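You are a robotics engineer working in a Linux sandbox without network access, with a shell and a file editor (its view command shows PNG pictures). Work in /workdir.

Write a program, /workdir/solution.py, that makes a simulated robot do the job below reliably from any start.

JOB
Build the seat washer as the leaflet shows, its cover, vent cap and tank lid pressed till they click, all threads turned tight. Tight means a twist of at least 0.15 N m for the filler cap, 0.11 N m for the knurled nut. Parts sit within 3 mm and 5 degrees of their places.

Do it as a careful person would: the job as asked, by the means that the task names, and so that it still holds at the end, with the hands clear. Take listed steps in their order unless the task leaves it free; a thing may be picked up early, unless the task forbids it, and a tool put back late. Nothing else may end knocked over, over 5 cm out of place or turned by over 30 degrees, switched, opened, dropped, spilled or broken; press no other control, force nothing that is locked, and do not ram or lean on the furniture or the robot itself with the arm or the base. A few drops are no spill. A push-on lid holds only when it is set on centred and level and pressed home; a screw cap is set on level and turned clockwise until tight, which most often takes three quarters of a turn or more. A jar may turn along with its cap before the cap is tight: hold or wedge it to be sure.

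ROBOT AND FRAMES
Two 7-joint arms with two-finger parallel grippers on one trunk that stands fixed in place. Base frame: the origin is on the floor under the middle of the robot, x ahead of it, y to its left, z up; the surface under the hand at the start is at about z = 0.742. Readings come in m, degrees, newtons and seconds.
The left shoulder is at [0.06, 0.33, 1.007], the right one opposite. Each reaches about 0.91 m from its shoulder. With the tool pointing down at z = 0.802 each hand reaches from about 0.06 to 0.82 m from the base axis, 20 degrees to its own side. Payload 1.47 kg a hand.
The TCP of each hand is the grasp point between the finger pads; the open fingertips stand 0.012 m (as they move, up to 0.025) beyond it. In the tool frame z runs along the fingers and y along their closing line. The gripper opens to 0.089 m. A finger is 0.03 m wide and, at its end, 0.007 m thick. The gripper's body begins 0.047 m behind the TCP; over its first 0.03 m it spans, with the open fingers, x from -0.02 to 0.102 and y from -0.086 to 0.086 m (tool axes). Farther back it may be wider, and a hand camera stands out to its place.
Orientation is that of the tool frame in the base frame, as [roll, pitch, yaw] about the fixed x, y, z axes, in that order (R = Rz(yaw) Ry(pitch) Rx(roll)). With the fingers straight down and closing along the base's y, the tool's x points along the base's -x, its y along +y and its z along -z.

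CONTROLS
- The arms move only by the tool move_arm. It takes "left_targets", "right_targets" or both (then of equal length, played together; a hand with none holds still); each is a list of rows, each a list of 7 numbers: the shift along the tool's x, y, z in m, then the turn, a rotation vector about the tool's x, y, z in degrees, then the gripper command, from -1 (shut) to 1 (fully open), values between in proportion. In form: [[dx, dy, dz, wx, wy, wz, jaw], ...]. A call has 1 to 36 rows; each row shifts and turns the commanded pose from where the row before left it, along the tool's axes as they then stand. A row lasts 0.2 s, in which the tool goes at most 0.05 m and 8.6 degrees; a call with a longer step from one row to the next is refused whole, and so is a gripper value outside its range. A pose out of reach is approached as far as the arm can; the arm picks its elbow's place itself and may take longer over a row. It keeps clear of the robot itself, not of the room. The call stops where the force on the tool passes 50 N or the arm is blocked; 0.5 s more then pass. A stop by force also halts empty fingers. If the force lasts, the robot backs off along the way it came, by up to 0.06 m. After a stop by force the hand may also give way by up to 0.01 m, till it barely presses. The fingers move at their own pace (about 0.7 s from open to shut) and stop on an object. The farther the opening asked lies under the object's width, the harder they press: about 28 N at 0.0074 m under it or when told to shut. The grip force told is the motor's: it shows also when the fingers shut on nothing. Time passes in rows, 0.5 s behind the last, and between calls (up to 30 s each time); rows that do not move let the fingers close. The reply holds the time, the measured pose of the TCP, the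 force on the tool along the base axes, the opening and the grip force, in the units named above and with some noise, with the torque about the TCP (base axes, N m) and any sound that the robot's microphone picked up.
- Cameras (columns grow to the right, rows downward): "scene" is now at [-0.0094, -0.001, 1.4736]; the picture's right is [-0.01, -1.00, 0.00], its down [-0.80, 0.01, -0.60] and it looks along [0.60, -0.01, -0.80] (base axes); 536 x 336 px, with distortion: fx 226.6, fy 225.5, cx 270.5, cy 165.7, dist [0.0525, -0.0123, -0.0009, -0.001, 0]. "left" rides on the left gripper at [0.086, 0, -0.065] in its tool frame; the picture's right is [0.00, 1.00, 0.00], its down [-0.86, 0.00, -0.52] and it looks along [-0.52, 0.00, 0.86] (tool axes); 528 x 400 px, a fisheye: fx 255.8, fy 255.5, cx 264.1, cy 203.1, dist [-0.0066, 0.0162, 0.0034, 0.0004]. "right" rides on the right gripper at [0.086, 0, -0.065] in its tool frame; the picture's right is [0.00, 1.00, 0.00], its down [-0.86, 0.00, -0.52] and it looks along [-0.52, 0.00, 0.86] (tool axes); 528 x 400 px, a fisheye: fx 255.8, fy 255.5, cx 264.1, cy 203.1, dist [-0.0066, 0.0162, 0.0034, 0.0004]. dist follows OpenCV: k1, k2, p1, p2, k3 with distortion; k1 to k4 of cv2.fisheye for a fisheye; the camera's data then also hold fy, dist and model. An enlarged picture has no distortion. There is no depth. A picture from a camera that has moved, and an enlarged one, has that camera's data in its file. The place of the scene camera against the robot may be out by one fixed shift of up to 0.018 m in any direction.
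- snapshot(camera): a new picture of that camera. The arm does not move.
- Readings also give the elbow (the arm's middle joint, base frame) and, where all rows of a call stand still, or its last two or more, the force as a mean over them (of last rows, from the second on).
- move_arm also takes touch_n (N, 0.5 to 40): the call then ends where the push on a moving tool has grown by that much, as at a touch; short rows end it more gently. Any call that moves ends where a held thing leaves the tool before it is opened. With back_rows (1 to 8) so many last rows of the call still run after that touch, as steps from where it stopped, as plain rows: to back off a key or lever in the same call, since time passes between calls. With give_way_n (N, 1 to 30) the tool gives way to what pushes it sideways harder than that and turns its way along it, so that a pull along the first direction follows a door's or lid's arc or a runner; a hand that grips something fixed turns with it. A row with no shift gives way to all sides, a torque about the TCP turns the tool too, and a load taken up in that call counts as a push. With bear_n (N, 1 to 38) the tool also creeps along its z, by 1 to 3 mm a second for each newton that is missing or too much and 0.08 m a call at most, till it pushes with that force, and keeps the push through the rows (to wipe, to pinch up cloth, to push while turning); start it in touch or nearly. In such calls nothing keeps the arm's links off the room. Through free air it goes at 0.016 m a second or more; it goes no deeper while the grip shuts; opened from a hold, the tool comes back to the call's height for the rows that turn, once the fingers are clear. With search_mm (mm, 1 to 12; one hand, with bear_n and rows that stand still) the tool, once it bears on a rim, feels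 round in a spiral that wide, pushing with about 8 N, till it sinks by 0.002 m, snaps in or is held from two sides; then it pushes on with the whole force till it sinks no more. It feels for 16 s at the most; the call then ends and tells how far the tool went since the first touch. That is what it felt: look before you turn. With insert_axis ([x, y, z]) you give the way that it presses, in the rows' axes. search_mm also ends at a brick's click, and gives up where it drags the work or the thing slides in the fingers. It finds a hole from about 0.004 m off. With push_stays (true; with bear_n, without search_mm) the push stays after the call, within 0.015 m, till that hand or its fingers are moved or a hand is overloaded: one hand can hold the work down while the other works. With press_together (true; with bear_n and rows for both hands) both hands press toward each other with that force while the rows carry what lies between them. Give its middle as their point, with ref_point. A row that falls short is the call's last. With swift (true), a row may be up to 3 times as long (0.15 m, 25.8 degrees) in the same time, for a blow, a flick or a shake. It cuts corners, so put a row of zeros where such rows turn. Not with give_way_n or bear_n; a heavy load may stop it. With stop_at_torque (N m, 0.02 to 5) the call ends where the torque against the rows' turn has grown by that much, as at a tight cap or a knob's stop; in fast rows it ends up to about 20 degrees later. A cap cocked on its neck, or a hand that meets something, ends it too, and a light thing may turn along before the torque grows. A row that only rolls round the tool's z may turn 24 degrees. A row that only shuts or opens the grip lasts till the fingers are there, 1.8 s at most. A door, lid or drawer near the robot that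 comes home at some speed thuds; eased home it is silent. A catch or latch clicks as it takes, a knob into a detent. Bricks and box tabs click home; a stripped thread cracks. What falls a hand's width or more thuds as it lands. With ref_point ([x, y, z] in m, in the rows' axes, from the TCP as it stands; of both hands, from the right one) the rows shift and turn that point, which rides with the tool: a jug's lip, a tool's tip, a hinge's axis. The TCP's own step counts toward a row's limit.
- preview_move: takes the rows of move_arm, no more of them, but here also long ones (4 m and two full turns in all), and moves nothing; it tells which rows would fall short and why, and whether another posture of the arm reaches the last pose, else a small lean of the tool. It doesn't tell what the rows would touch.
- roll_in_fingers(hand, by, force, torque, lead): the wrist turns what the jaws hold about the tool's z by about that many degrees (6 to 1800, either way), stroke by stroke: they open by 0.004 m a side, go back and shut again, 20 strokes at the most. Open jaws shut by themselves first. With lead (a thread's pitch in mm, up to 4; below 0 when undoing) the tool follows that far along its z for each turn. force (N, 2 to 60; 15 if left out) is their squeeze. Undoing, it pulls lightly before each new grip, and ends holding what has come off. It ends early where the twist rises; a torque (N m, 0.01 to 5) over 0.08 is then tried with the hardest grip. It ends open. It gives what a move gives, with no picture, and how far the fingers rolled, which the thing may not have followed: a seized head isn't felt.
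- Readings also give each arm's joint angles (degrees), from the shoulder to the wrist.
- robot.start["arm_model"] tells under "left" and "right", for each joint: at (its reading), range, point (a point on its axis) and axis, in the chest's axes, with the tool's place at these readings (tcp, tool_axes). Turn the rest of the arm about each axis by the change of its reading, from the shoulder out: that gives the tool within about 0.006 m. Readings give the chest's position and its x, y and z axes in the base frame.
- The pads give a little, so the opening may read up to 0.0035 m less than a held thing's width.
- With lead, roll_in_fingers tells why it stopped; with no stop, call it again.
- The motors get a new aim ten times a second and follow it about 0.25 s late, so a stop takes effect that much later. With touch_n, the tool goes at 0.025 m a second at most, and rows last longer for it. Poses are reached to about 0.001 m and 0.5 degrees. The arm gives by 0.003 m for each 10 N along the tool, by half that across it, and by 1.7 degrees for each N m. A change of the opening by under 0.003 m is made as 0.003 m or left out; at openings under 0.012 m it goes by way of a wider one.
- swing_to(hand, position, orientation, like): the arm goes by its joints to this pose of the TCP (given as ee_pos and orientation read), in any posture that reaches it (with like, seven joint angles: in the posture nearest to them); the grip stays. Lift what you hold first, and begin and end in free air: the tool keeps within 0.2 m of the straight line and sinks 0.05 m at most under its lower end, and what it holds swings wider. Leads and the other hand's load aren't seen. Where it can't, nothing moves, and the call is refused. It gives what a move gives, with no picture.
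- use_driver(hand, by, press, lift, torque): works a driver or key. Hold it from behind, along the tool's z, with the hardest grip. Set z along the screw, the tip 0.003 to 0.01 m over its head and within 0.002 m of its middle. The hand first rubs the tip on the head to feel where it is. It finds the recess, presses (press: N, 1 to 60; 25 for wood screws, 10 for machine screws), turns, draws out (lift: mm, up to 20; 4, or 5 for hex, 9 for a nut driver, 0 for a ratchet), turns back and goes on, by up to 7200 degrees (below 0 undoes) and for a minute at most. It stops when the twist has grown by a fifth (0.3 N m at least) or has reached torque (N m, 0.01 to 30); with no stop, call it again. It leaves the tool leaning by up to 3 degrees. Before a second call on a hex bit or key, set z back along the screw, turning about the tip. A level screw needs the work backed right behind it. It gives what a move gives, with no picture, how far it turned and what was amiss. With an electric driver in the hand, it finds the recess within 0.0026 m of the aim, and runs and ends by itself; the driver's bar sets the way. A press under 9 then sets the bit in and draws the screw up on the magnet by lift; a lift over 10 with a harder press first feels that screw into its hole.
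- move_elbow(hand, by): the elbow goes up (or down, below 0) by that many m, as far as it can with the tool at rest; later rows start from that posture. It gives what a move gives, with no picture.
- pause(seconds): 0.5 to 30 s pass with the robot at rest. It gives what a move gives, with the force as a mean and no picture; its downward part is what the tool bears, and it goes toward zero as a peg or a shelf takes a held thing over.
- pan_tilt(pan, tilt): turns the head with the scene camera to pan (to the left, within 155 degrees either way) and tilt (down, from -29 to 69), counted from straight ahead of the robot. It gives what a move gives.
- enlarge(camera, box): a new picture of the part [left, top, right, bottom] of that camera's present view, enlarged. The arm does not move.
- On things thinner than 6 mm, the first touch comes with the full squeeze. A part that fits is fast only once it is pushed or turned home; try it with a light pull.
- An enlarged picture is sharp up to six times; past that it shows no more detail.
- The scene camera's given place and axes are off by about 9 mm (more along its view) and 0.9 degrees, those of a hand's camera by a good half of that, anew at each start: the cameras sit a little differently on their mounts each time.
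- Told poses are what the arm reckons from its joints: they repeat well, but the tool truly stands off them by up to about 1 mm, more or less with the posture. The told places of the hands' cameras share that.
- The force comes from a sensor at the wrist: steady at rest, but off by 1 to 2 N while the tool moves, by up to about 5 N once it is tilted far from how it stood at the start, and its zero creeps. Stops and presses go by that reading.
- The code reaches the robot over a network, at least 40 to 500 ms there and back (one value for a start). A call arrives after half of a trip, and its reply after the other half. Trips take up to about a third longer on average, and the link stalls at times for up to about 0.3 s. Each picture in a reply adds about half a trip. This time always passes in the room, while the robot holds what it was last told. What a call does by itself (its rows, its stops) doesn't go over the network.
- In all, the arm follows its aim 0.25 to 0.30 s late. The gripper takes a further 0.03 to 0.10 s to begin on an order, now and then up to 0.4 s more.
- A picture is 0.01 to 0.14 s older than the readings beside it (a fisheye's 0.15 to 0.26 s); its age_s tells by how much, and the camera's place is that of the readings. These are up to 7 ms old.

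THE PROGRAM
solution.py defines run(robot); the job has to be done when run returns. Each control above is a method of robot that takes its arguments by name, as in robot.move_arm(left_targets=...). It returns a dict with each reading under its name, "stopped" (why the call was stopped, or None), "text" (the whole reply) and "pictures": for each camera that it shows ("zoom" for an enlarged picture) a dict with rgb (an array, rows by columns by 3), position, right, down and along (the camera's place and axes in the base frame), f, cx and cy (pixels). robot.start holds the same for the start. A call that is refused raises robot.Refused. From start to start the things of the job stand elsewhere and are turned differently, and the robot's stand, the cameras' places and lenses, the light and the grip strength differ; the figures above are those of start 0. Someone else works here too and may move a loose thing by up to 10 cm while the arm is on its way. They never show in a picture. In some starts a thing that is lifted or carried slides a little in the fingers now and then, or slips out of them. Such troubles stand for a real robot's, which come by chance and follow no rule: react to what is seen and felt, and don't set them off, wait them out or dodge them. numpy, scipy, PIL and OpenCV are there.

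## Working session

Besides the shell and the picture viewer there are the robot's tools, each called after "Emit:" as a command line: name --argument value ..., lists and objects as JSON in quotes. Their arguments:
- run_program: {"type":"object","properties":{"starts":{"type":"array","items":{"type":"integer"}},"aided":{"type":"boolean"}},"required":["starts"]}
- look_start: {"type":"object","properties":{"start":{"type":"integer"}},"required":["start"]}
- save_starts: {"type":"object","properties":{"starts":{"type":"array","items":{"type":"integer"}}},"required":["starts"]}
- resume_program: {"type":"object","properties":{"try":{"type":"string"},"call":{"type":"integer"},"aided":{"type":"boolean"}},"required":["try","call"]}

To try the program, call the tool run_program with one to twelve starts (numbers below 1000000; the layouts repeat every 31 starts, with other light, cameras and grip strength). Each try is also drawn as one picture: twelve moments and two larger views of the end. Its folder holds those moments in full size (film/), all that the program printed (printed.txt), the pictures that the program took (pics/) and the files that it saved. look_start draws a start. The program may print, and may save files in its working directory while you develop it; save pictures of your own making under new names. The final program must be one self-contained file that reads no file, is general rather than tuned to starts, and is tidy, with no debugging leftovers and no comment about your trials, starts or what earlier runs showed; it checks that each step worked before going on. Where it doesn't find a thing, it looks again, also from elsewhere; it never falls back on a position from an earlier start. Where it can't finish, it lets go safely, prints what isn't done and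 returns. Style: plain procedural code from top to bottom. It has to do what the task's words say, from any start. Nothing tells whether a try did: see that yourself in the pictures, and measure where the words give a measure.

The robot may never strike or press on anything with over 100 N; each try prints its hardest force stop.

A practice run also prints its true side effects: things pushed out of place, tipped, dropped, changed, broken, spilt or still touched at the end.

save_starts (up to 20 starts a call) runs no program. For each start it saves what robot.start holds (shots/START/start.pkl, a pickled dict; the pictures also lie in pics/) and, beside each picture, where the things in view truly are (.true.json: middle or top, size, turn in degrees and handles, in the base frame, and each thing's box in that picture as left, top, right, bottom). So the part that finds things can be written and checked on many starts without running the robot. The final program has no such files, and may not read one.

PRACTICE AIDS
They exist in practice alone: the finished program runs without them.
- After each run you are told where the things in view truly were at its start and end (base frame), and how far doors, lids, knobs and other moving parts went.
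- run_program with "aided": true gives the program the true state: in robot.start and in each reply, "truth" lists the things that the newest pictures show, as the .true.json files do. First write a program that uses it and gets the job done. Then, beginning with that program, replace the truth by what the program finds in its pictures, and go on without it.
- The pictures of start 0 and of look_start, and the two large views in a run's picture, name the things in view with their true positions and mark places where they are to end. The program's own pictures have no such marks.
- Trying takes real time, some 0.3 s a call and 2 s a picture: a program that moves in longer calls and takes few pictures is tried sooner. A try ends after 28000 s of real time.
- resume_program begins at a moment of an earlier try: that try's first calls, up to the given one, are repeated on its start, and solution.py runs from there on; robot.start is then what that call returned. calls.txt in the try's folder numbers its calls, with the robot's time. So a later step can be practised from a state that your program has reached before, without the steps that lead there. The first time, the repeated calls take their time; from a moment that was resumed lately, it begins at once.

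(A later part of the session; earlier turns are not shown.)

```bash
cd /workdir; cat src/d_motion.py src/e_looking.py src/e_survey.py
```

```text
# ---------------------------------------------------------------- moving the arms

SIDE = {"left": 1, "right": -1}
HIGH = 250    # the height over the table at which an empty hand travels
now = {}      # the robot, its last reply, the cameras' mounts, the openings asked for, what is held and was heard
things = {}   # name -> kind, pose and whether it has been fitted to the washer


class Trouble(Exception):
    """A step went wrong and has to be tried afresh."""


def call(control, **arguments):
    reply = getattr(now["robot"], control)(**arguments)
    if "clock" in reply:
        now["reply"] = reply
    now["heard"] += str(reply.get("heard") or "")
    return reply


def tool(hand):
    pose = shift(*np.array(now["reply"][hand + "_ee_pos"]) * 1000)
    pose[:3, :3] = Rotation.from_euler("xyz", now["reply"][hand + "_orientation"], degrees=True).as_matrix()
    return pose


def opening(hand):
    return now["reply"][hand + "_finger_gap"] * 1000


def shoulder(hand):
    return np.array([60, 330 * SIDE[hand], 1007])


def pointing(heading, tilt):
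    """The fingers down with the camera toward the heading, and tilted to point that way."""
    return turn(Z * heading) @ turn(-Y * tilt) @ turn(X * 180)


def outward(hand, poses):
    """The bearing of the wrist from the shoulder."""
    return bearing((poses[..., :3, 3] - 247 * poses[..., :3, 2] - shoulder(hand)).T)


def wrist_roll(hand, poses):
    """How far the hand is rolled from the middle of its range, where the camera faces outward."""
    return wrap(bearing(poses[..., :3, 1].T) + 90 - outward(hand, poses))


def spare_reach(hand, poses):
    along = poses[..., :3, 2]
    to_wrist = poses[..., :3, 3] - 247 * along - shoulder(hand)
    height = (to_wrist * along).sum(-1)
    return 648.9 - np.hypot(np.linalg.norm(to_wrist - height[..., None] * along, axis=-1) - 76, height)


def leaned(hand, pose):
    """The pose, leaned outward about the TCP as far as it takes to reach it."""
    axis = np.cross(unit((pose[:3, 3] - shoulder(hand)) * (1, 1, 0)), Z)
    for _ in range(40):
        if spare_reach(hand, pose) > 6:
            break
        pose = turn(axis, pose[:3, 3]) @ pose
    return pose


def roll_between(hand, start, end):
    """The turn about the upright from one pose to another, the way round that keeps the wrist off its stop."""
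    roll = wrist_roll(hand, end) - wrist_roll(hand, start) + outward(hand, end) - outward(hand, start)
    return roll if abs(wrap(roll)) > 40 else wrap(roll)


def between(hand, start, end, share):
    roll = roll_between(hand, start, end)
    pose = turn(Z * roll * share) @ turn(turn_of(turn(-Z * roll) @ end @ inverse(start)) * share) @ start
    pose[:3, 3] = start[:3, 3] + share * (end[:3, 3] - start[:3, 3])
    return pose


def way(hand, start, end, step, bend):
    """The poses of the rows from start to end, at most step and bend apart."""
    count = int(max(np.linalg.norm(end[:3, 3] - start[:3, 3]) / step, abs(roll_between(hand, start, end)) / bend)) + 1
    while True:
        poses = [start] + [leaned(hand, between(hand, start, end, k / count)) for k in range(1, count)] + [end]
        if count > 100 or all(np.linalg.norm(turn_of(b @ inverse(a))) < bend for a, b in zip(poses, poses[1:])):
            return poses[1:]
        count += 1


def row(hand, change=np.eye(4)):
    jaw = np.clip(2 * now["asked"][hand] / FULLY_OPEN - 1, -1, 1)
    return [float(value) for value in (*change[:3, 3] / 1000, *turn_of(change), jaw)]


def move(hand, *goals, step=45, bend=8.4, rest=0, **options):
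    """Moves through the goals, then rests for some rows. Returns the reply."""
    poses = [tool(hand)]
    for goal in goals:
        poses += way(hand, poses[-1], goal, step, bend)
    rows = [row(hand, inverse(a) @ b) for a, b in zip(poses, poses[1:])] + [row(hand)] * rest
    for first in range(0, len(rows), 36):
        reply = call("move_arm", **{hand + "_targets": rows[first:first + 36]}, **options)
        if reply["stopped"]:
            break
    return reply


def miss(hand, goal):
    """How far the tool is from the goal, counting a degree as a millimetre."""
    change = inverse(tool(hand)) @ goal
    return np.linalg.norm(np.r_[change[:3, 3], turn_of(change)])


def go(hand, *goals, step=45, within=8):
    """Moves through free air and corrects until the tool is that near the last goal."""
    for _ in range(4):
        stopped = move(hand, *goals, step=step, rest=2)["stopped"]
        if now["held"] and not holding(now["held"].hand, now["held"].pinch):
            raise Trouble("it slipped out of the fingers")
        if stopped and "left the tool" not in stopped:
            raise Trouble("the arm was stopped on its way")
        if not stopped:
            goals = goals[-1:]
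            if miss(hand, goals[0]) < within:
                return
    if miss(hand, goals[-1]) > within + 2:
        raise Trouble("the arm can't reach there")


def lower(hand, goal):
    """Lowers the open fingers round something, feeling for what might be in their way."""
    move(hand, goal, step=5, rest=2, touch_n=5)
    if miss(hand, goal) > 3:
        raise Trouble("the fingers met something")


def holding(hand, pinch):
    return abs(opening(hand) + 2 - pinch.width) < 5 and now["reply"][hand + "_grasp_force"] > 0.5


def grip(hand, *gaps):
    """Sets the fingers to one opening after the other and lets them come to rest."""
    rows = []
    for now["asked"][hand] in gaps:
        rows += [row(hand)] * 2
    call("move_arm", **{hand + "_targets": rows + [row(hand)]})


def take_hold(hand, pinch):
    """Shuts the fingers on something, the last of the way gently."""
    grip(hand, max(pinch.width + 2, 13), pinch.width - pinch.squeeze)
    if not holding(hand, pinch):
        raise Trouble("the fingers missed it")


def raised(pose, by):
    return shift(z=by) @ pose


def at_height(hand, pose, height):
    return leaned(hand, raised(pose, FLOOR + height - pose[2, 3]))


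def withdraw(hand):
    """Takes the empty hand straight up to where it can travel."""
    if tool(hand)[2, 3] < FLOOR + HIGH - 10:
        go(hand, leaned(hand, raised(tool(hand), 60)), at_height(hand, tool(hand), max(HIGH, tool(hand)[2, 3] - FLOOR + 60)))


def swing(hand, pose):
    """Swings the empty hand, high over the table, to a pose with the elbow up."""
    withdraw(hand)
    like = [-SIDE[hand] * outward(hand, pose), -10, 0, 100, 0, 60, SIDE[hand] * wrist_roll(hand, pose)]
    orientation = Rotation.from_matrix(pose[:3, :3]).as_euler("xyz", degrees=True)
    try:
        call("swing_to", hand=hand, position=(pose[:3, 3] / 1000).tolist(), orientation=orientation.tolist(),
             like=[float(angle) for angle in like])
    except now["robot"].Refused:
        go(hand, pose)


def park(hand):
    pose = shift(380, 500 * SIDE[hand], FLOOR + 300) @ pointing(0, 14)
    if miss(hand, pose) > 30:
        swing(hand, pose)


def other(hand):
    return "left" if hand == "right" else "right"


def take_turn(hand):
    """Gets the other hand out of this one's way."""
    park(other(hand))
# ---------------------------------------------------------------- looking

FOUND = 0.35                      # the share of a model's edges that a close look has to show
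SOFT = ("seal", "foam", "boot")   # the kinds that give in the fingers


def enlarged(hand, box, rows=None):
    zoom = call("enlarge", camera=hand, box=[int(side) for side in box])["pictures"]["zoom"]
    return develop({"rgb": zoom["rgb"][:rows], "f": zoom["f"], "centre": np.array([zoom["cx"], zoom["cy"]]),
                    "camera": tool(hand) @ now["mount"][hand], "tool": tool(hand), "gap": opening(hand)})


def wide(hand):
    """A wide picture of what lies beyond the fingers."""
    return enlarged(hand, (114, 0, 414, 300), 436)


def look(hand, point, size):
    """A picture round a point, size pixels of the fisheye wide."""
    local = carry(inverse(tool(hand) @ now["mount"][hand]), point)
    middle = (264, 203) + 256 * unit(local[:2]) * np.arctan2(np.hypot(*local[:2]), local[2])
    corner_at = np.clip(middle - size / 2, 0, (528 - size, 400 - size))
    return enlarged(hand, [*corner_at, *corner_at + size])


def calibrate(hand):
    """Finds where the camera truly sits on the hand, from the outline of the fingers at two openings."""
    now["mount"][hand], views = CAMERA_MOUNT, []
    for gap, box in ((20, (199, 180, 329, 310)), (FULLY_OPEN, (124, 190, 404, 400))):
        grip(hand, gap)
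        views.append((dict(enlarged(hand, box), camera=CAMERA_MOUNT), hand_shape(opening(hand))))
    now["mount"][hand] = mount_from(views)


def mount_from(views):
    best = (0, np.eye(4))
    for depth in np.arange(-12, 13, 2.0):
        right, down, _ = CAMERA_MOUNT[:3, :3].T
        pose = shift(*unit(Z * fingertip(20) - CAMERA_MOUNT[:3, 3]) * depth)
        _, pose = sweep([views[0][0]], views[0][1], [pose], grid(0.8, (right, 13), (down, 13)), 0.8, None)
        pose, share, _ = refine(views, pose, (8, 8, 8, 0.8, 0.8, 0.8), None, expected=np.eye(4),
                                windows=(1.5, 1.5, 1.0, 0.6, 0.4, 0.3))
        if share > best[0]:
            best = (share, pose)
    return inverse(best[1]) @ CAMERA_MOUNT


def body(name):
    return SHAPES[things[name]["kind"]], things[name]["pose"]


def bodies(*without):
    return [body(name) for name in things if name not in without]


def middle_of(name):
    model, pose = body(name)
    return carry(pose, Z * model["height"] / 2)


def relocate(name, pose):
    """Puts a thing at a new pose in the robot's mind; what is fitted to the base goes with it."""
    change = pose @ inverse(things[name]["pose"])
    things[name]["pose"] = pose
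    if name == "base":
        for thing in things.values():
            if thing["fitted"]:
                thing["pose"] = change @ thing["pose"]


def sight(picture, name, reach, slack, least=0, step=0.7):
    """Looks for a thing within reach of where it is thought to be. Returns the share of its edges that were found."""
    model, pose = body(name)
    others = bodies(name)
    _, found = sweep([picture], model, [pose], grid(step, (X, reach), (Y, reach)), step, others)
    expected = shift(*(found - pose)[:3, 3] * (reach > 2)) @ pose
    found, share, count = refine([(picture, model)], found, slack, others, expected=expected)
    if count < 20 or share < max(least, FOUND):
        return 0
    relocate(name, found)
    return share


def sight_held(picture, name, in_hand):
    """Finds how a part sits in the fingers; it may have slid along them or turned between them."""
    kind, others, hand_pose = things[name]["kind"], bodies(name), picture["tool"]
    squash = np.diag([1, min(picture["gap"] / PINCHES[kind][0].width, 1) if kind in SOFT else 1, 1, 1])
    views, axes, expected = [(picture, SHAPES[kind])], hand_pose[:3, :3], hand_pose @ squash @ in_hand
    pose, share, _ = refine(views, expected, (0.6, 0.3, 0.5, 0.5, 1, 1), others, axes, expected)
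    pad = carry(hand_pose, Z * (fingertip(picture["gap"]) - 8))
    poses = [turn(axes[:, 1] * pitch, pad) @ expected for pitch in range(-24, 25, 4)]
    _, slid = sweep([picture], SHAPES[kind], poses, grid(1, (axes[:, 0], 12), (axes[:, 2], 14)), 1, others)
    slid, slid_share, _ = refine(views, slid, (3, 0.3, 3, 0.5, 4, 1), others, axes)
    if slid_share > share + 0.08:
        pose, share = slid, slid_share
    things[name]["pose"] = hand_pose @ inverse(squash) @ inverse(hand_pose) @ pose
    things[name]["pose"][:3, :3] = Rotation.from_matrix(things[name]["pose"][:3, :3]).as_matrix()
    return share
# ---------------------------------------------------------------- finding the parts on the table
# How each kind looks from above, the easiest to find first: a ring (radius, height) on which it shows one colour,
# that colour (logarithms of red to green, blue to green and brightness, against the mat), and how much it glints.

LOOKS = {
    "base": (55, 24, (-0.57, 0.18, -0.57), 0.3),
    "clean": (22, 95, (-0.5, 0.44, -0.5), 0.4),
    "cover": (20, 50, (-0.65, 0.18, -0.55), 0.4),
    "waste": (20, 90, (-0.05, 0.1, -0.6), 0.3),
    "lid": (20, 12, (-0.06, 0.17, -0.9), 0.25),
    "boot": (15, 36, (-0.06, 0.17, -1.8), 0.4),
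    "cap": (14, 24, (-0.38, 0.66, -0.55), 0.3),
    "foam": (14, 18, (0.04, -0.6, -0.05), 0.25),
    "float": (10, 18, (0.48, -0.5, -0.28), 0.25),
    "seal": (9.5, 8.5, (0.68, -0.09, -0.57), 0.3),
    "vent": (24.5, 22, (-0.04, 0.13, 0.28), 0.25),
    "impeller": (18, 12, (-0.04, 0.12, 0.26), 0.25),
    "motor": (12, 54, (-0.05, 0.14, 0.05), 0.5),
    "strainer": (9, 23, (-0.05, 0.14, -0.15), 0.35),
    "stand": (13.5, 30, (0.15, -0.2, -0.2), 0.35),
    "nut": (7, 13, (0.15, -0.7, -0.3), 0.7),
    "nozzle": (5, 40, (-0.06, 0.17, -1.1), 0.45),
}
TABLE = grid(5, (X, 300), (Y, 500)) + (610, 0, FLOOR)   # the places that the hands can reach
VIEWPOINTS = ([(520, 220), (720, 220), (720, -40), (720, -300), (520, -300), (520, -40)],
              [(620, -400), (620, -170), (620, 80), (620, 340)])
POSSIBLE, LIKELY, SURE = 0.26, 0.34, 0.42               # merits of a match in wide pictures


def colours(picture):
    """The picture's colours measured against the mat, which is the warmest of the pale surfaces."""
    if "colours" not in picture:
        tone = np.log(cv2.GaussianBlur(picture["rgb"].astype(np.float32), (0, 0), 1.0) + 8)
        spots = tone[::5, ::5].reshape(-1, 3)
        pale = spots[(np.ptp(spots, axis=1) < 0.5) & (spots[:, 1] > np.percentile(spots[:, 1], 90) - 0.5)]
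        warmth = pale[:, 1] - pale[:, 2]
        tone -= np.median(pale[warmth >= np.percentile(warmth, 70)], 0)
        picture["colours"] = np.dstack([tone[..., 0] - tone[..., 1], tone[..., 2] - tone[..., 1], tone.mean(2)])
    return picture["colours"]


def likeness(pictures, kind, places):
    """For each place on the table, how far it shows a patch of the colour of that kind of part."""
    radius, height, colour, glint = LOOKS[kind]
    leeway = np.array([0.06 + 0.25 * abs(colour[0]), 0.06 + 0.25 * abs(colour[1]), glint])
    spots = places[:, None] + np.vstack([ring(radius, height, 8), ring(SHAPES[kind]["radius"] + 12, height, 8)])[:, :3]
    total, count = 0, 0.5
    for picture in pictures:
        match = np.exp(-np.square((colours(picture) - colour) / leeway).sum(2) / 2).astype(np.float32)
        at = pixels(picture, spots)
        seen, found = in_frame(picture, at[:, :8]).all(1), sample(match, at)
        total, count = total + seen * (found[:, :8].mean(1) - 0.5 * found[:, 8:].mean(1)), count + seen
    return total / count


def on_its_side(model):
    return shift(z=model["radius"]) @ turn(Y * 90) @ shift(z=-model["height"] / 2)


def postures(kind, spacing):
    """The ways in which a part can rest on a place, turned in steps of about that many mm at its rim."""
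    model = SHAPES[kind]
    yaws = np.linspace(0, 360, 2 * int(np.pi * model["radius"] / spacing), endpoint=False)
    if kind == "base":
        return [turn(Z * yaw) for yaw in yaws]
    if kind == "cover":
        return [np.eye(4)] + [turn(Z * yaw) @ on_its_side(model) for yaw in yaws]
    if kind in OBLONG:
        return [turn(Z * yaw) for yaw in yaws[yaws < 180]]
    return [np.eye(4)]


def beyond_area(points):
    low, high = now["area"]
    return np.linalg.norm(np.maximum(np.maximum(low - points[..., :2], points[..., :2] - high), 0), axis=-1)


def search(pictures, kind, places, others):
    """The likeliest pose of a part at one of the places, beside the things already known, and its merit."""
    model = SHAPES[kind]
    patch = np.maximum(likeness(pictures, kind, places), 0) * np.exp(-(beyond_area(places) / 110) ** 2)
    for other_model, pose in others:
        if not (kind == "nozzle" and other_model is SHAPES["stand"]):
            live = np.flatnonzero(patch > 0.02)
            gaps = distance(other_model["solids"], carry(inverse(pose), places[live] + Z * 6))
            patch[live[gaps < LOOKS[kind][0]]] = 0
    size = model["height"] / 2 if kind == "cover" else model["radius"]
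    step, reach = max(2, size / 30), min(5 + size / 4, 25)
    shifts, rests = grid(step, (X, reach), (Y, reach)), postures(kind, 2.5 * step)
    best, least = (0, None), max(0.04, patch.max() / 5)
    for batch in range(8):
        guesses = []
        while patch.max() > least and len(guesses) < min(60 / len(rests), 3 + 4 * batch):
            strength, place = patch.max(), places[patch.argmax()]
            for _ in range(3):
                near = np.linalg.norm(places - place, axis=1) < size + 4
                place = np.average(places[near], 0, patch[near] ** 2 + 1e-9)
            patch[near | (patch == strength)] = 0
            poses = [shift(*place) @ rest for rest in rests]
            guesses.append((sweep(pictures, model, poses, shifts, step, None)[0] * strength ** 0.3, strength, poses))
        for _, strength, poses in sorted(guesses, key=lambda guess: -guess[0])[:2]:
            _, rough = sweep(pictures, model, poses, shifts, step)
            fine, share, count = refine([(picture, model) for picture in pictures], rough, (5, 5, 2, 0.3, 0.3, 8), others,
                                        windows=(2 * step, 1.5 * step, 2, 1.5))
            was, middle = carry(rough, Z * model["height"] / 2), carry(fine, Z * model["height"] / 2)
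            pose = shift(*(middle - was)[:2]) @ turn(Z * turn_of(fine @ inverse(rough))[2], was) @ rough
            best = max(best, (share * strength ** 0.3 * min(1, count / 60), pose), key=lambda found: found[0])
            if best[0] > SURE:
                return best
    return best


def kind_of(name):
    return name.split()[-1]


def redness(pictures, point):
    return sum(sample(colours(picture), pixels(picture, point[None]))[0, 0] for picture in pictures)


def find(name, pictures, places, least):
    """Searches the pictures for a loose thing and notes its pose if the match is good enough."""
    others = [body(known) for known in things if known != name and not things[known]["fitted"]]
    merit, pose = search(pictures, kind_of(name), places, others)
    if merit <= least:
        return False
    if name == "base":   # its ends look alike: the red switch tells them apart, and later how it stood before
        pose = max(pose, pose @ turn(Z * 180), key=lambda way_round: way_round[:3, 0] @ things[name]["pose"][:3, 0]
                   if name in things else redness(pictures, carry(way_round, (*SWITCH, 28))))
    if name == "nozzle" and "stand" in things and np.linalg.norm((pose - things["stand"]["pose"])[:2, 3]) < 12:
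        pose = shift(z=5) @ pose
    things.setdefault(name, {"kind": kind_of(name), "pose": pose, "fitted": False})
    relocate(name, pose)
    return True


def places_round(name):
    return grid(5, (X, 140), (Y, 140)) + (*middle_of(name)[:2], FLOOR)


def overview(x, y):
    """A wide picture from high over a place on the table."""
    hand = "left" if y > 90 else "right"
    pose = pointing(0, 14)
    pose[:3, 3] = (np.clip(x, 440, 740), y, FLOOR + 358) - pose[:3, :3] @ CAMERA_MOUNT[:3, 3]
    take_turn(hand)
    swing(hand, leaned(hand, pose))
    grip(hand, FULLY_OPEN)
    return wide(hand)


def survey():
    """Finds everything on the table; for what is in doubt it looks again from other places."""
    names = [name for kind in LOOKS for name in (("first seal", "second seal") if kind == "seal" else (kind,))]
    now["area"], pictures = (TABLE[:, :2].min(0), TABLE[:, :2].max(0)), []
    for viewpoints, least in zip(VIEWPOINTS, (LIKELY, POSSIBLE)):
        if all(name in things or name == "stand" for name in names):
            break
        pictures += [overview(*viewpoint) for viewpoint in viewpoints]
        for name in names:
            if name not in things and find(name, pictures, TABLE, POSSIBLE if name == "stand" else least) and len(things) > 9:
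                middles = np.array([middle_of(known)[:2] for known in things])
                now["area"] = (middles.min(0) - 30, middles.max(0) + 30)
    if "base" not in things:
        raise Trouble("the base is nowhere to be seen")


def seek(name):
    """Looks for a thing that isn't where it was: first round that place, then all over the table."""
    pictures = []
    if name in things:
        x, y, _ = middle_of(name)
        for offset in ((20, 0), (-80, 90), (110, -90)):
            pictures.append(overview(x + offset[0], y + offset[1]))
            if find(name, pictures, places_round(name), SURE):
                return
    pictures += [overview(*viewpoint) for viewpoint in VIEWPOINTS[0]]
    if not find(name, pictures, TABLE, POSSIBLE):
        raise Trouble("it is nowhere to be seen")


def keep_track(picture):
    """Notes the new places of loose things that have been moved. Returns whether there are any."""
    moved = False
    for name in [name for name in things if not things[name]["fitted"]]:
        model, pose = body(name)
        if in_frame(picture, pixels(picture, middle_of(name))) and len(outline(picture, model, pose, bodies(name))) > 40:
            _, pose = sweep([picture], model, [pose], grid(2, (X, 6), (Y, 6)), 2)
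            share = refine([(picture, model)], pose, (3, 3, 2, 0.3, 0.3, 3), bodies(name), windows=(4, 2, 1.5))[1]
            before = middle_of(name)
            if share < 0.5 and find(name, [picture], places_round(name), max(share + 0.1, SURE)):
                moved |= np.linalg.norm(middle_of(name) - before) > 8
    return moved
```

```bash
cd /workdir; cat src/f_planning.py src/g_handling.py
```

```text
# ---------------------------------------------------------------- planning
# The ways to pinch each kind of part, the best first: its width there, the heights over its foot between which the
# pads touch it, the bearing of the line that the fingers close along (None: any), and how far they squeeze.

Pinch = namedtuple("Pinch", "width low high closing squeeze")
PINCHES = {
    "seal": [Pinch(25.8, 1.2, 8.5, None, 2.8)],
    "boot": [Pinch(42.6, 27.5, 36, None, 3.5)],
    "motor": [Pinch(35.6, 35, 54, None, 8)],
    "impeller": [Pinch(46.8, 1.5, 12, None, 8)],
    "nut": [Pinch(21.6, 5, 13, None, 14)],
    "cover": [Pinch(58, 74, 97, None, 8)],
    "foam": [Pinch(43.6, 9, 18, None, 4.5)],
    "vent": [Pinch(58.4, 4, 21, None, 8)],
    "clean": [Pinch(58.6, 68, 95, 0, 8), Pinch(32, 98, 114, None, 8)],
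    "strainer": [Pinch(30.8, 16, 23, None, 6)],
    "cap": [Pinch(41.6, 5, 23, None, 8)],
    "waste": [Pinch(59, 70, 96, 0, 8), Pinch(9, 71, 87, None, 9)],
    "float": [Pinch(29.8, 5, 18, None, 6)],
    "lid": [Pinch(16.3, 14, 27.5, 0, 8), Pinch(48, 14, 27.5, 90, 8)],
    "nozzle": [Pinch(54.2, 62, 80, 0, 8), Pinch(12.6, 62, 80, 90, 8)],
}
LEEWAY = 14           # how much wider than a part the fingers are opened round it
EASY, HARD = 36, 60   # the costs of a plan that needs no second thought, and of one that is a last resort

# A plan takes a part from its start to a goal with one hand; hold is the tool's pose in the part's frame.
Plan = namedtuple("Plan", "cost name hand pinch hold start goal", defaults=[None] * 6)


def hold(pinch, spin, tilt):
    """The tool's pose on a standing part. A tilted pad is set off so that its low corner does the holding."""
    aside = np.clip(0.4 * tilt, -12, 12) * (pinch.high - pinch.low < 15)
    tip = pinch.low + (15 - abs(aside)) * np.sin(np.radians(abs(tilt)))
    middle = (tip + pinch.high) / 2
    depth = (middle - tip) / np.cos(np.radians(tilt))
    return shift(z=middle) @ pointing(spin, tilt) @ shift(aside, 0, depth - fingertip(pinch.width))


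def side_hold(pinch, spin, tilt):
    """The tool's pose on a round part that lies on its side."""
    return shift(z=pinch.high - 17) @ pointing(spin, tilt) @ shift(z=min(14, pinch.width / 2 - 3) - fingertip(pinch.width))


def lying(pose):
    return abs(pose[2, 2]) < 0.7


def room(poses, gap, others):
    """For each pose of the tool, how near the hand comes to the other things."""
    balls = hand_balls(gap)
    points = np.einsum("nij,bj->nbi", poses[:, :3, :3], balls[:, :3]) + poses[:, None, :3, 3]
    nearest = np.full(points.shape[:2], 40.0)
    for model, pose in others:
        local = carry(inverse(pose), points)
        near = ((np.hypot(local[..., 0], local[..., 1]) < model["radius"] + balls[:, 3] + 40)
                & (local[..., 2] < model["height"] + balls[:, 3] + 40))
        gaps = distance(model["solids"], local[near]) - np.broadcast_to(balls[:, 3], near.shape)[near]
        nearest[near] = np.minimum(nearest[near], gaps)
    over_table = np.where(balls[:, 3] > 5, points[..., 2] - balls[:, 3] - FLOOR, 40)
    return np.minimum(nearest, over_table).min(1)


def trespass(poses):
    """How far the hand stands out over the area of the parts, where it isn't known what stands."""
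    balls = hand_balls(60)
    points = np.einsum("nij,bj->nbi", poses[:, :3, :3], balls[:, :3]) + poses[:, None, :3, 3]
    low, high = now["area"]
    beyond = np.maximum(np.maximum(low[1] - points[..., 1], points[..., 1] - high[1]), points[..., 0] - high[0])
    return np.maximum(beyond + balls[:, 3] - 0.5 * np.maximum(points[..., 2] - FLOOR - 150, 0), 0).max(1)


def view_blocked(poses, point, others):
    """For each pose of the tool, whether something stands between its camera and a point."""
    eyes = (poses @ CAMERA_MOUNT)[:, None, :3, 3]
    points = point + (eyes - point) * np.linspace(0.3, 0.9, 7)[:, None]
    return np.min([distance(model["solids"], carry(inverse(pose), points)).min(1) for model, pose in others], 0) < 2


def costs(hand, poses, gap, others, point, rise, ease):
    """How bad each pose of the tool is for working at a point, coming from rise above it; a tilt of ease costs one."""
    reach = np.minimum(spare_reach(hand, poses), spare_reach(hand, raised(poses, rise)))
    roll, tilt = np.abs(wrist_roll(hand, poses)), np.degrees(np.arccos(np.clip(-poses[:, 2, 2], -1, 1)))
    live = (reach > 4) & (roll < 150) & (np.abs(poses[:, 2, 1]) < 0.2) & (tilt < 76)
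    cost = np.where(live, (tilt / ease) ** 2 + (tilt > 2) + (roll / 90) ** 3 + 60 / np.maximum(reach, 1), np.inf)
    if live.any():
        poses = poses[live]
        free = np.min([room(raised(poses, by), gap, others) for by in (0, rise / 2, rise)], 0)
        cost[live] += (np.where(free > 0.5, 60 / (np.maximum(free, 0) + 1), np.inf) + trespass(poses) / 5
                       + 6 * view_blocked(poses, point, others))
    return cost


def cheapest(plans):
    return min(plans, key=lambda plan: plan.cost, default=Plan(np.inf))


def plan_move(name, start, goal, rise, others):
    """Chooses the hand and its hold on a part, and which way round the part is to come to its goal."""
    kind, best = things[name]["kind"], Plan(np.inf)
    if lying(start):
        holding_it, tilts, ease = side_hold, (75, 90, 60, 105) if lying(goal) else (45, 60, 30, 75), 25
    else:
        holding_it, tilts, ease = hold, range(0, 41, 4), 8.5
    for rank, pinch in enumerate(PINCHES[kind]):
        spins = np.arange(0, 360, 15) if pinch.closing is None else np.array([pinch.closing - 90, pinch.closing + 90])
        matching = (spins[:, None] - spins) % (180 if kind in OBLONG else 1) == 0
        for tilt in [sign * tilt for tilt in tilts for sign in (1, -1) if tilt or sign > 0]:
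            if not lying(start) and 2 * (tilt / ease) ** 2 + 8 * rank > best.cost:
                break
            holds = np.array([holding_it(pinch, spin, tilt) for spin in spins])
            fits = room(raised(holds, FLOOR + 500), pinch.width + LEEWAY, [(SHAPES[kind], shift(z=FLOOR + 500))]) > 1
            for hand in SIDE:
                taking = costs(hand, start @ holds, pinch.width + LEEWAY + 4, others, carry(start, Z * pinch.high), 40, ease)
                if taking.min() < best.cost:
                    leaving = costs(hand, goal @ holds, pinch.width + 8, others, carry(goal, Z * rise), rise + 8, ease)
                    both = np.where(matching & fits[:, None], taking[:, None] + leaving, np.inf) + 8 * rank
                    first, last = np.unravel_index(both.argmin(), both.shape)
                    best = cheapest([best, Plan(both.min(), name, hand, pinch, holds[first], start,
                                                goal @ holds[last] @ inverse(holds[first]))])
    return best


def free_places(name, others):
    """A few places among the parts where there is room to set one down, those that both hands reach first."""
    radius, (low, high) = SHAPES[things[name]["kind"]]["radius"], now["area"]
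    places = grid(15, (X, 300), (Y, 500)) + (*(low + high) / 2, FLOOR)
    places = places[((places[:, :2] > low + 20 + radius) & (places[:, :2] < high - 20 - radius)).all(1)]
    free = np.min([distance(model["solids"], carry(inverse(pose), places + Z * 15)) for model, pose in others], 0) - radius
    reach = np.array([np.linalg.norm((places - shoulder(hand))[:, :2], axis=1) for hand in SIDE])
    worth = np.minimum(free, 45) - np.maximum(reach.max(0) - 660, 0) / 8 - np.maximum(reach.min(0) - 660, 0)
    chosen = []
    for k in np.argsort(-worth):
        if free[k] > 12 and len(chosen) < 6 and all(np.linalg.norm(places[k] - place) > 50 for place in chosen):
            chosen.append(places[k])
    return chosen


def plan_relay(name, goal, rise, others, keep_off=()):
    """Plans to set a part down on a free place from which it is easier to take to its goal."""
    start, best = things[name]["pose"], Plan(np.inf)
    rests = [turn(Z * yaw) for yaw in ((0, 45, 90, 135) if things[name]["kind"] in OBLONG else (0,))]
    if lying(start):
        rests += [turn(Z * yaw) @ on_its_side(SHAPES[things[name]["kind"]]) for yaw in (120, 180, 240)]
    for place in free_places(name, [*others, *keep_off]):
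        for stop in [shift(*place) @ rest for rest in rests]:
            if best.cost > EASY - 6 and (not lying(stop) or clearance(name, stop, others) > 8):
                there = plan_move(name, start, stop, 20, others)
                if there.cost < best.cost:
                    onward = plan_move(name, stop, goal, rise, others)
                    best = cheapest([best, there._replace(cost=max(there.cost, onward.cost))])
    return best


def clearance(name, pose, others):
    points = carry(pose, SHAPES[things[name]["kind"]]["edges"][:, :3])
    return min(distance(model["solids"], carry(inverse(place), points)).min() for model, place in others)


def plan_part(step, others):
    """Plans to take a step's part to its place, or else to a better start. Returns whether it gets to its place too."""
    goal = place_of(step)
    direct = plan_move(step.name, things[step.name]["pose"], goal, step.entry, others)
    if direct.cost > EASY:
        relay = plan_relay(step.name, goal, step.entry, others)
        if relay.cost < direct.cost - 10:
            return relay, False
    return direct, True


def plan_step(step):
    """The next move toward a step; where its part is hemmed in, that is to set a neighbour aside."""
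    plan, final = plan_part(step, bodies(step.name))
    round_it = (shape([tube(90, 0, 100)], [ring(90, 0)]), shift(*middle_of(step.name)[:2], FLOOR))
    for later in STEPS[STEPS.index(step) + 1:]:
        if plan.cost > HARD and later.name in things and np.linalg.norm(middle_of(later.name) - middle_of(step.name)) < 190:
            without = plan_part(step, bodies(step.name, later.name))[0]
            if without.cost < plan.cost - 15:
                aside = plan_relay(later.name, place_of(later), later.entry, bodies(later.name), [round_it])
                if aside.cost < plan.cost - 15:
                    plan, final = aside._replace(cost=max(aside.cost, without.cost)), False
    if not np.isfinite(plan.cost):
        raise Trouble("no hand can get at it")
    return plan, final
# ---------------------------------------------------------------- handling parts

def place_of(step, like=None):
    """Where a step's part belongs; of the poses that come to the same, the one turned most like another."""
    pose = things[step.parent]["pose"] @ shift(*step.place)
    if like is None:
        return pose
    spin = bearing((inverse(pose) @ like)[:3, 0])
    return pose @ turn(Z * (180 * np.round(spin / 180) if step.name in OBLONG else spin))


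def sight_washer(picture, parent):
    """Finds the base afresh, and on it the part that carries the next one. Returns whether either was seen."""
    base = levelled(things["base"]["pose"])
    relocate("base", raised(base, FLOOR - base[2, 3]))
    for step in STEPS:
        if step.name in things and things[step.name]["fitted"]:
            things[step.name]["pose"] = place_of(step, things[step.name]["pose"])
    base_seen = sight(picture, "base", 6, (3, 3, 1.5, 0.2, 0.2, 1))
    parent_seen = parent != "base" and sight(picture, parent, 2, (1, 1, 0.2, 0.5, 0.5, 1))
    return base_seen or parent_seen


def sight_loose(picture, name):
    """Finds a loose part exactly. It may stand a little tilted, or lie the other way round."""
    model, pose = body(name)
    share = sight(picture, name, 8, (3, 3, 0.7, 0.2, 0.2, 3))
    share = sight(picture, name, 3, (3, 3, 1, 6, 6, 3), least=share + 0.1) or share
    if lying(pose):
        found, things[name]["pose"] = things[name]["pose"], pose @ turn(X * 180, Z * model["height"] / 2)
        if sight(picture, name, 8, (3, 3, 0.7, 0.2, 0.2, 3), least=share):
            raise Trouble("it lies the other way round")
        things[name]["pose"] = found
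    if not share:
        now["lost"] = name
        raise Trouble("it isn't where it was")


def pick(plan):
    """Takes a part and returns its pose in the tool's frame."""
    name, hand = plan.name, plan.hand
    grasp = plan.start @ plan.hold
    take_turn(hand)
    swing(hand, at_height(hand, grasp, HIGH))
    grip(hand, plan.pinch.width + LEEWAY)
    if keep_track(wide(hand)):
        raise Trouble("something has been moved")
    top = carry(things[name]["pose"], body(name)[0]["edges"][:, :3])[:, 2].max()
    rise = top + 12 - carry(grasp, hand_balls(opening(hand))[:, :3])[:, 2].min()
    go(hand, leaned(hand, raised(grasp, rise + 70)), leaned(hand, raised(grasp, rise)))
    sight_loose(look(hand, middle_of(name), 280 if name in OBLONG or lying(plan.start) else 200), name)
    grasp = things[name]["pose"] @ plan.hold
    go(hand, raised(grasp, min(rise, 40)), step=15, within=1)
    lower(hand, grasp)
    take_hold(hand, plan.pinch)
    now["held"] = plan._replace(start=things[name]["pose"])
    seen = inverse(tool(hand)) @ things[name]["pose"]
    in_hand = turn(Y * turn_of(seen @ plan.hold)[1]) @ inverse(plan.hold)
    middle = carry(plan.hold, Z * fingertip(plan.pinch.width))
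    in_hand[:3, 3] += (carry(seen, middle) - carry(in_hand, middle)) * (1, 0, 1)
    now["in hand"] = in_hand


def held_pose():
    return tool(now["held"].hand) @ now["in hand"]


def tool_for(pose):
    """The pose of the tool that has the held part in this pose."""
    return pose @ inverse(now["in hand"])


def convey(goal):
    """Carries the held part over whatever stands near its way, and lowers it to the goal."""
    name, hand = now["held"].name, now["held"].hand
    start, end = tool(hand), tool_for(goal)
    track = np.linspace(start[:2, 3], end[:2, 3], 12)
    tops = [carry(pose, model["edges"][:, :3])[:, 2].max() for model, pose in bodies(name)
            if np.linalg.norm(track - pose[:2, 3], axis=1).min() < model["radius"] + 130]
    hangs = max(pose[2, 3] - carry(pose @ now["in hand"], body(name)[0]["edges"][:, :3])[:, 2].min() for pose in (start, end))
    level = max(max(tops, default=FLOOR) + 20 + max(hangs, 30), start[2, 3] + 30, end[2, 3] + 20)
    go(hand, leaned(hand, raised(start, 30)), step=15, within=99)
    go(hand, leaned(hand, raised(start, level - start[2, 3])), leaned(hand, raised(end, level - end[2, 3])), end)


def see_held(picture):
    """Notes how the held part sits in the fingers now."""
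    name = now["held"].name
    share = sight_held(picture, name, now["in hand"])
    now["in hand"] = inverse(picture["tool"]) @ things[name]["pose"]
    return share


def within_room(pose, rise):
    """Whether the hand can bring the held part down into a pose, as it sits in the fingers."""
    held, poses = now["held"], np.array([tool_for(raised(pose, by)) for by in (0, rise)])
    return spare_reach(held.hand, poses).min() > -1 and room(poses, held.pinch.width, bodies(held.name)).min() > -1


def press(hand, axis, force, rows, **options):
    return call("move_arm", **{hand + "_targets": [row(hand)] * int(np.clip(rows, 6, 36))}, bear_n=force,
                insert_axis=(axis @ tool(hand)[:3, :3]).tolist(), **options)


def let_go(hand, pinch):
    now["held"] = None
    grip(hand, pinch.width + 8)
    go(hand, leaned(hand, raised(tool(hand), min(pinch.high - pinch.low + 15, 40))), step=12, within=99)


def set_down(pose):
    """Sets the held part down on the table."""
    held = now["held"]
    convey(raised(pose, 30))
    see_held(look(held.hand, carry(held_pose(), Z * held.pinch.high), 280))
    go(held.hand, tool_for(raised(pose, 8)), step=15, within=1)
    move(held.hand, tool_for(raised(pose, -5)), step=2, touch_n=2.5)
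    things[held.name]["pose"] = pose
    let_go(held.hand, held.pinch)


def height_over(seat, pose):
    return (inverse(seat) @ pose)[2, 3]


def settle(step, feel):
    """Lines the held part up with its place and lowers it in, feeling round for the way in if need be."""
    hand = now["held"].hand
    picture = look(hand, carry(place_of(step), Z * (step.entry + 15)), 300)
    things[step.name]["pose"] = held_pose()
    if not sight_washer(picture, step.parent):
        now["lost"] = "base"
        raise Trouble("the base isn't where it was")
    if see_held(picture) < FOUND:
        raise Trouble("it doesn't sit in the fingers as it should")
    seat = place_of(step, held_pose())
    if not within_room(seat, step.entry):
        raise Trouble("it has slid too far in the fingers")
    go(hand, tool_for(seat @ shift(z=step.entry + 2)), within=0.7)
    now["heard"] = ""
    move(hand, tool_for(seat @ shift(z=step.rest - 3)), step=4, touch_n=3)
    for options in ({}, {"search_mm": feel}):
        press(hand, -seat[:3, 2], step.push, 6 + (height_over(seat, held_pose()) - step.rest) / 2.5, **options)
        if not holding(hand, now["held"].pinch):
            raise Trouble("it slipped out of the fingers")
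        if height_over(seat, held_pose()) < step.rest + 4:
            things[step.name]["pose"] = seat @ shift(z=step.rest)
            return True
    go(hand, tool_for(seat @ shift(z=step.entry + 8)), step=10)
    return False


def check_seated(step, hand, highest):
    """Looks whether a part sits level in its place, no higher over it than that."""
    name, model = step.name, SHAPES[things[step.name]["kind"]]
    picture = look(hand, middle_of(name), 300)
    sight_washer(picture, step.parent)
    seat = place_of(step, things[name]["pose"])
    shifts = grid(0.7, (X, 0.7), (Y, 0.7), (Z, min(step.entry, 22) / 2 + 3))
    _, pose = sweep([picture], model, [seat @ shift(z=min(step.entry, 22) / 2)], shifts, 0.7, bodies(name))
    pose, share, _ = refine([(picture, model)], pose, (0.7, 0.7, 2, 2, 2, 1), bodies(name))
    if DEBUG: note('   seated', name, round(share, 2), dstr(seat, pose))
    if share < FOUND:
        now["lost"] = name
        raise Trouble("it isn't in its place")
    things[name]["pose"] = pose
    if height_over(seat, pose) > highest + 3.5 or angle_between(pose[:3, 2], seat[:3, 2]) > 5:
        raise Trouble("it doesn't sit right")


def put_on(step):
    """Fetches a step's part and sets it in its place."""
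    for _ in range(4):
        plan, final = plan_step(step)
        pick(plan)
        if final:
            break
        set_down(plan.goal)
    else:
        raise Trouble("no hand can get it there")
    convey(place_of(step, plan.goal) @ shift(z=step.entry + 8))
    if not any(settle(step, feel) for feel in (3, 4, 5)):
        raise Trouble("it doesn't go in")
    let_go(plan.hand, plan.pinch)
    check_seated(step, plan.hand, step.rest)
    things[step.name]["fitted"] = True
```

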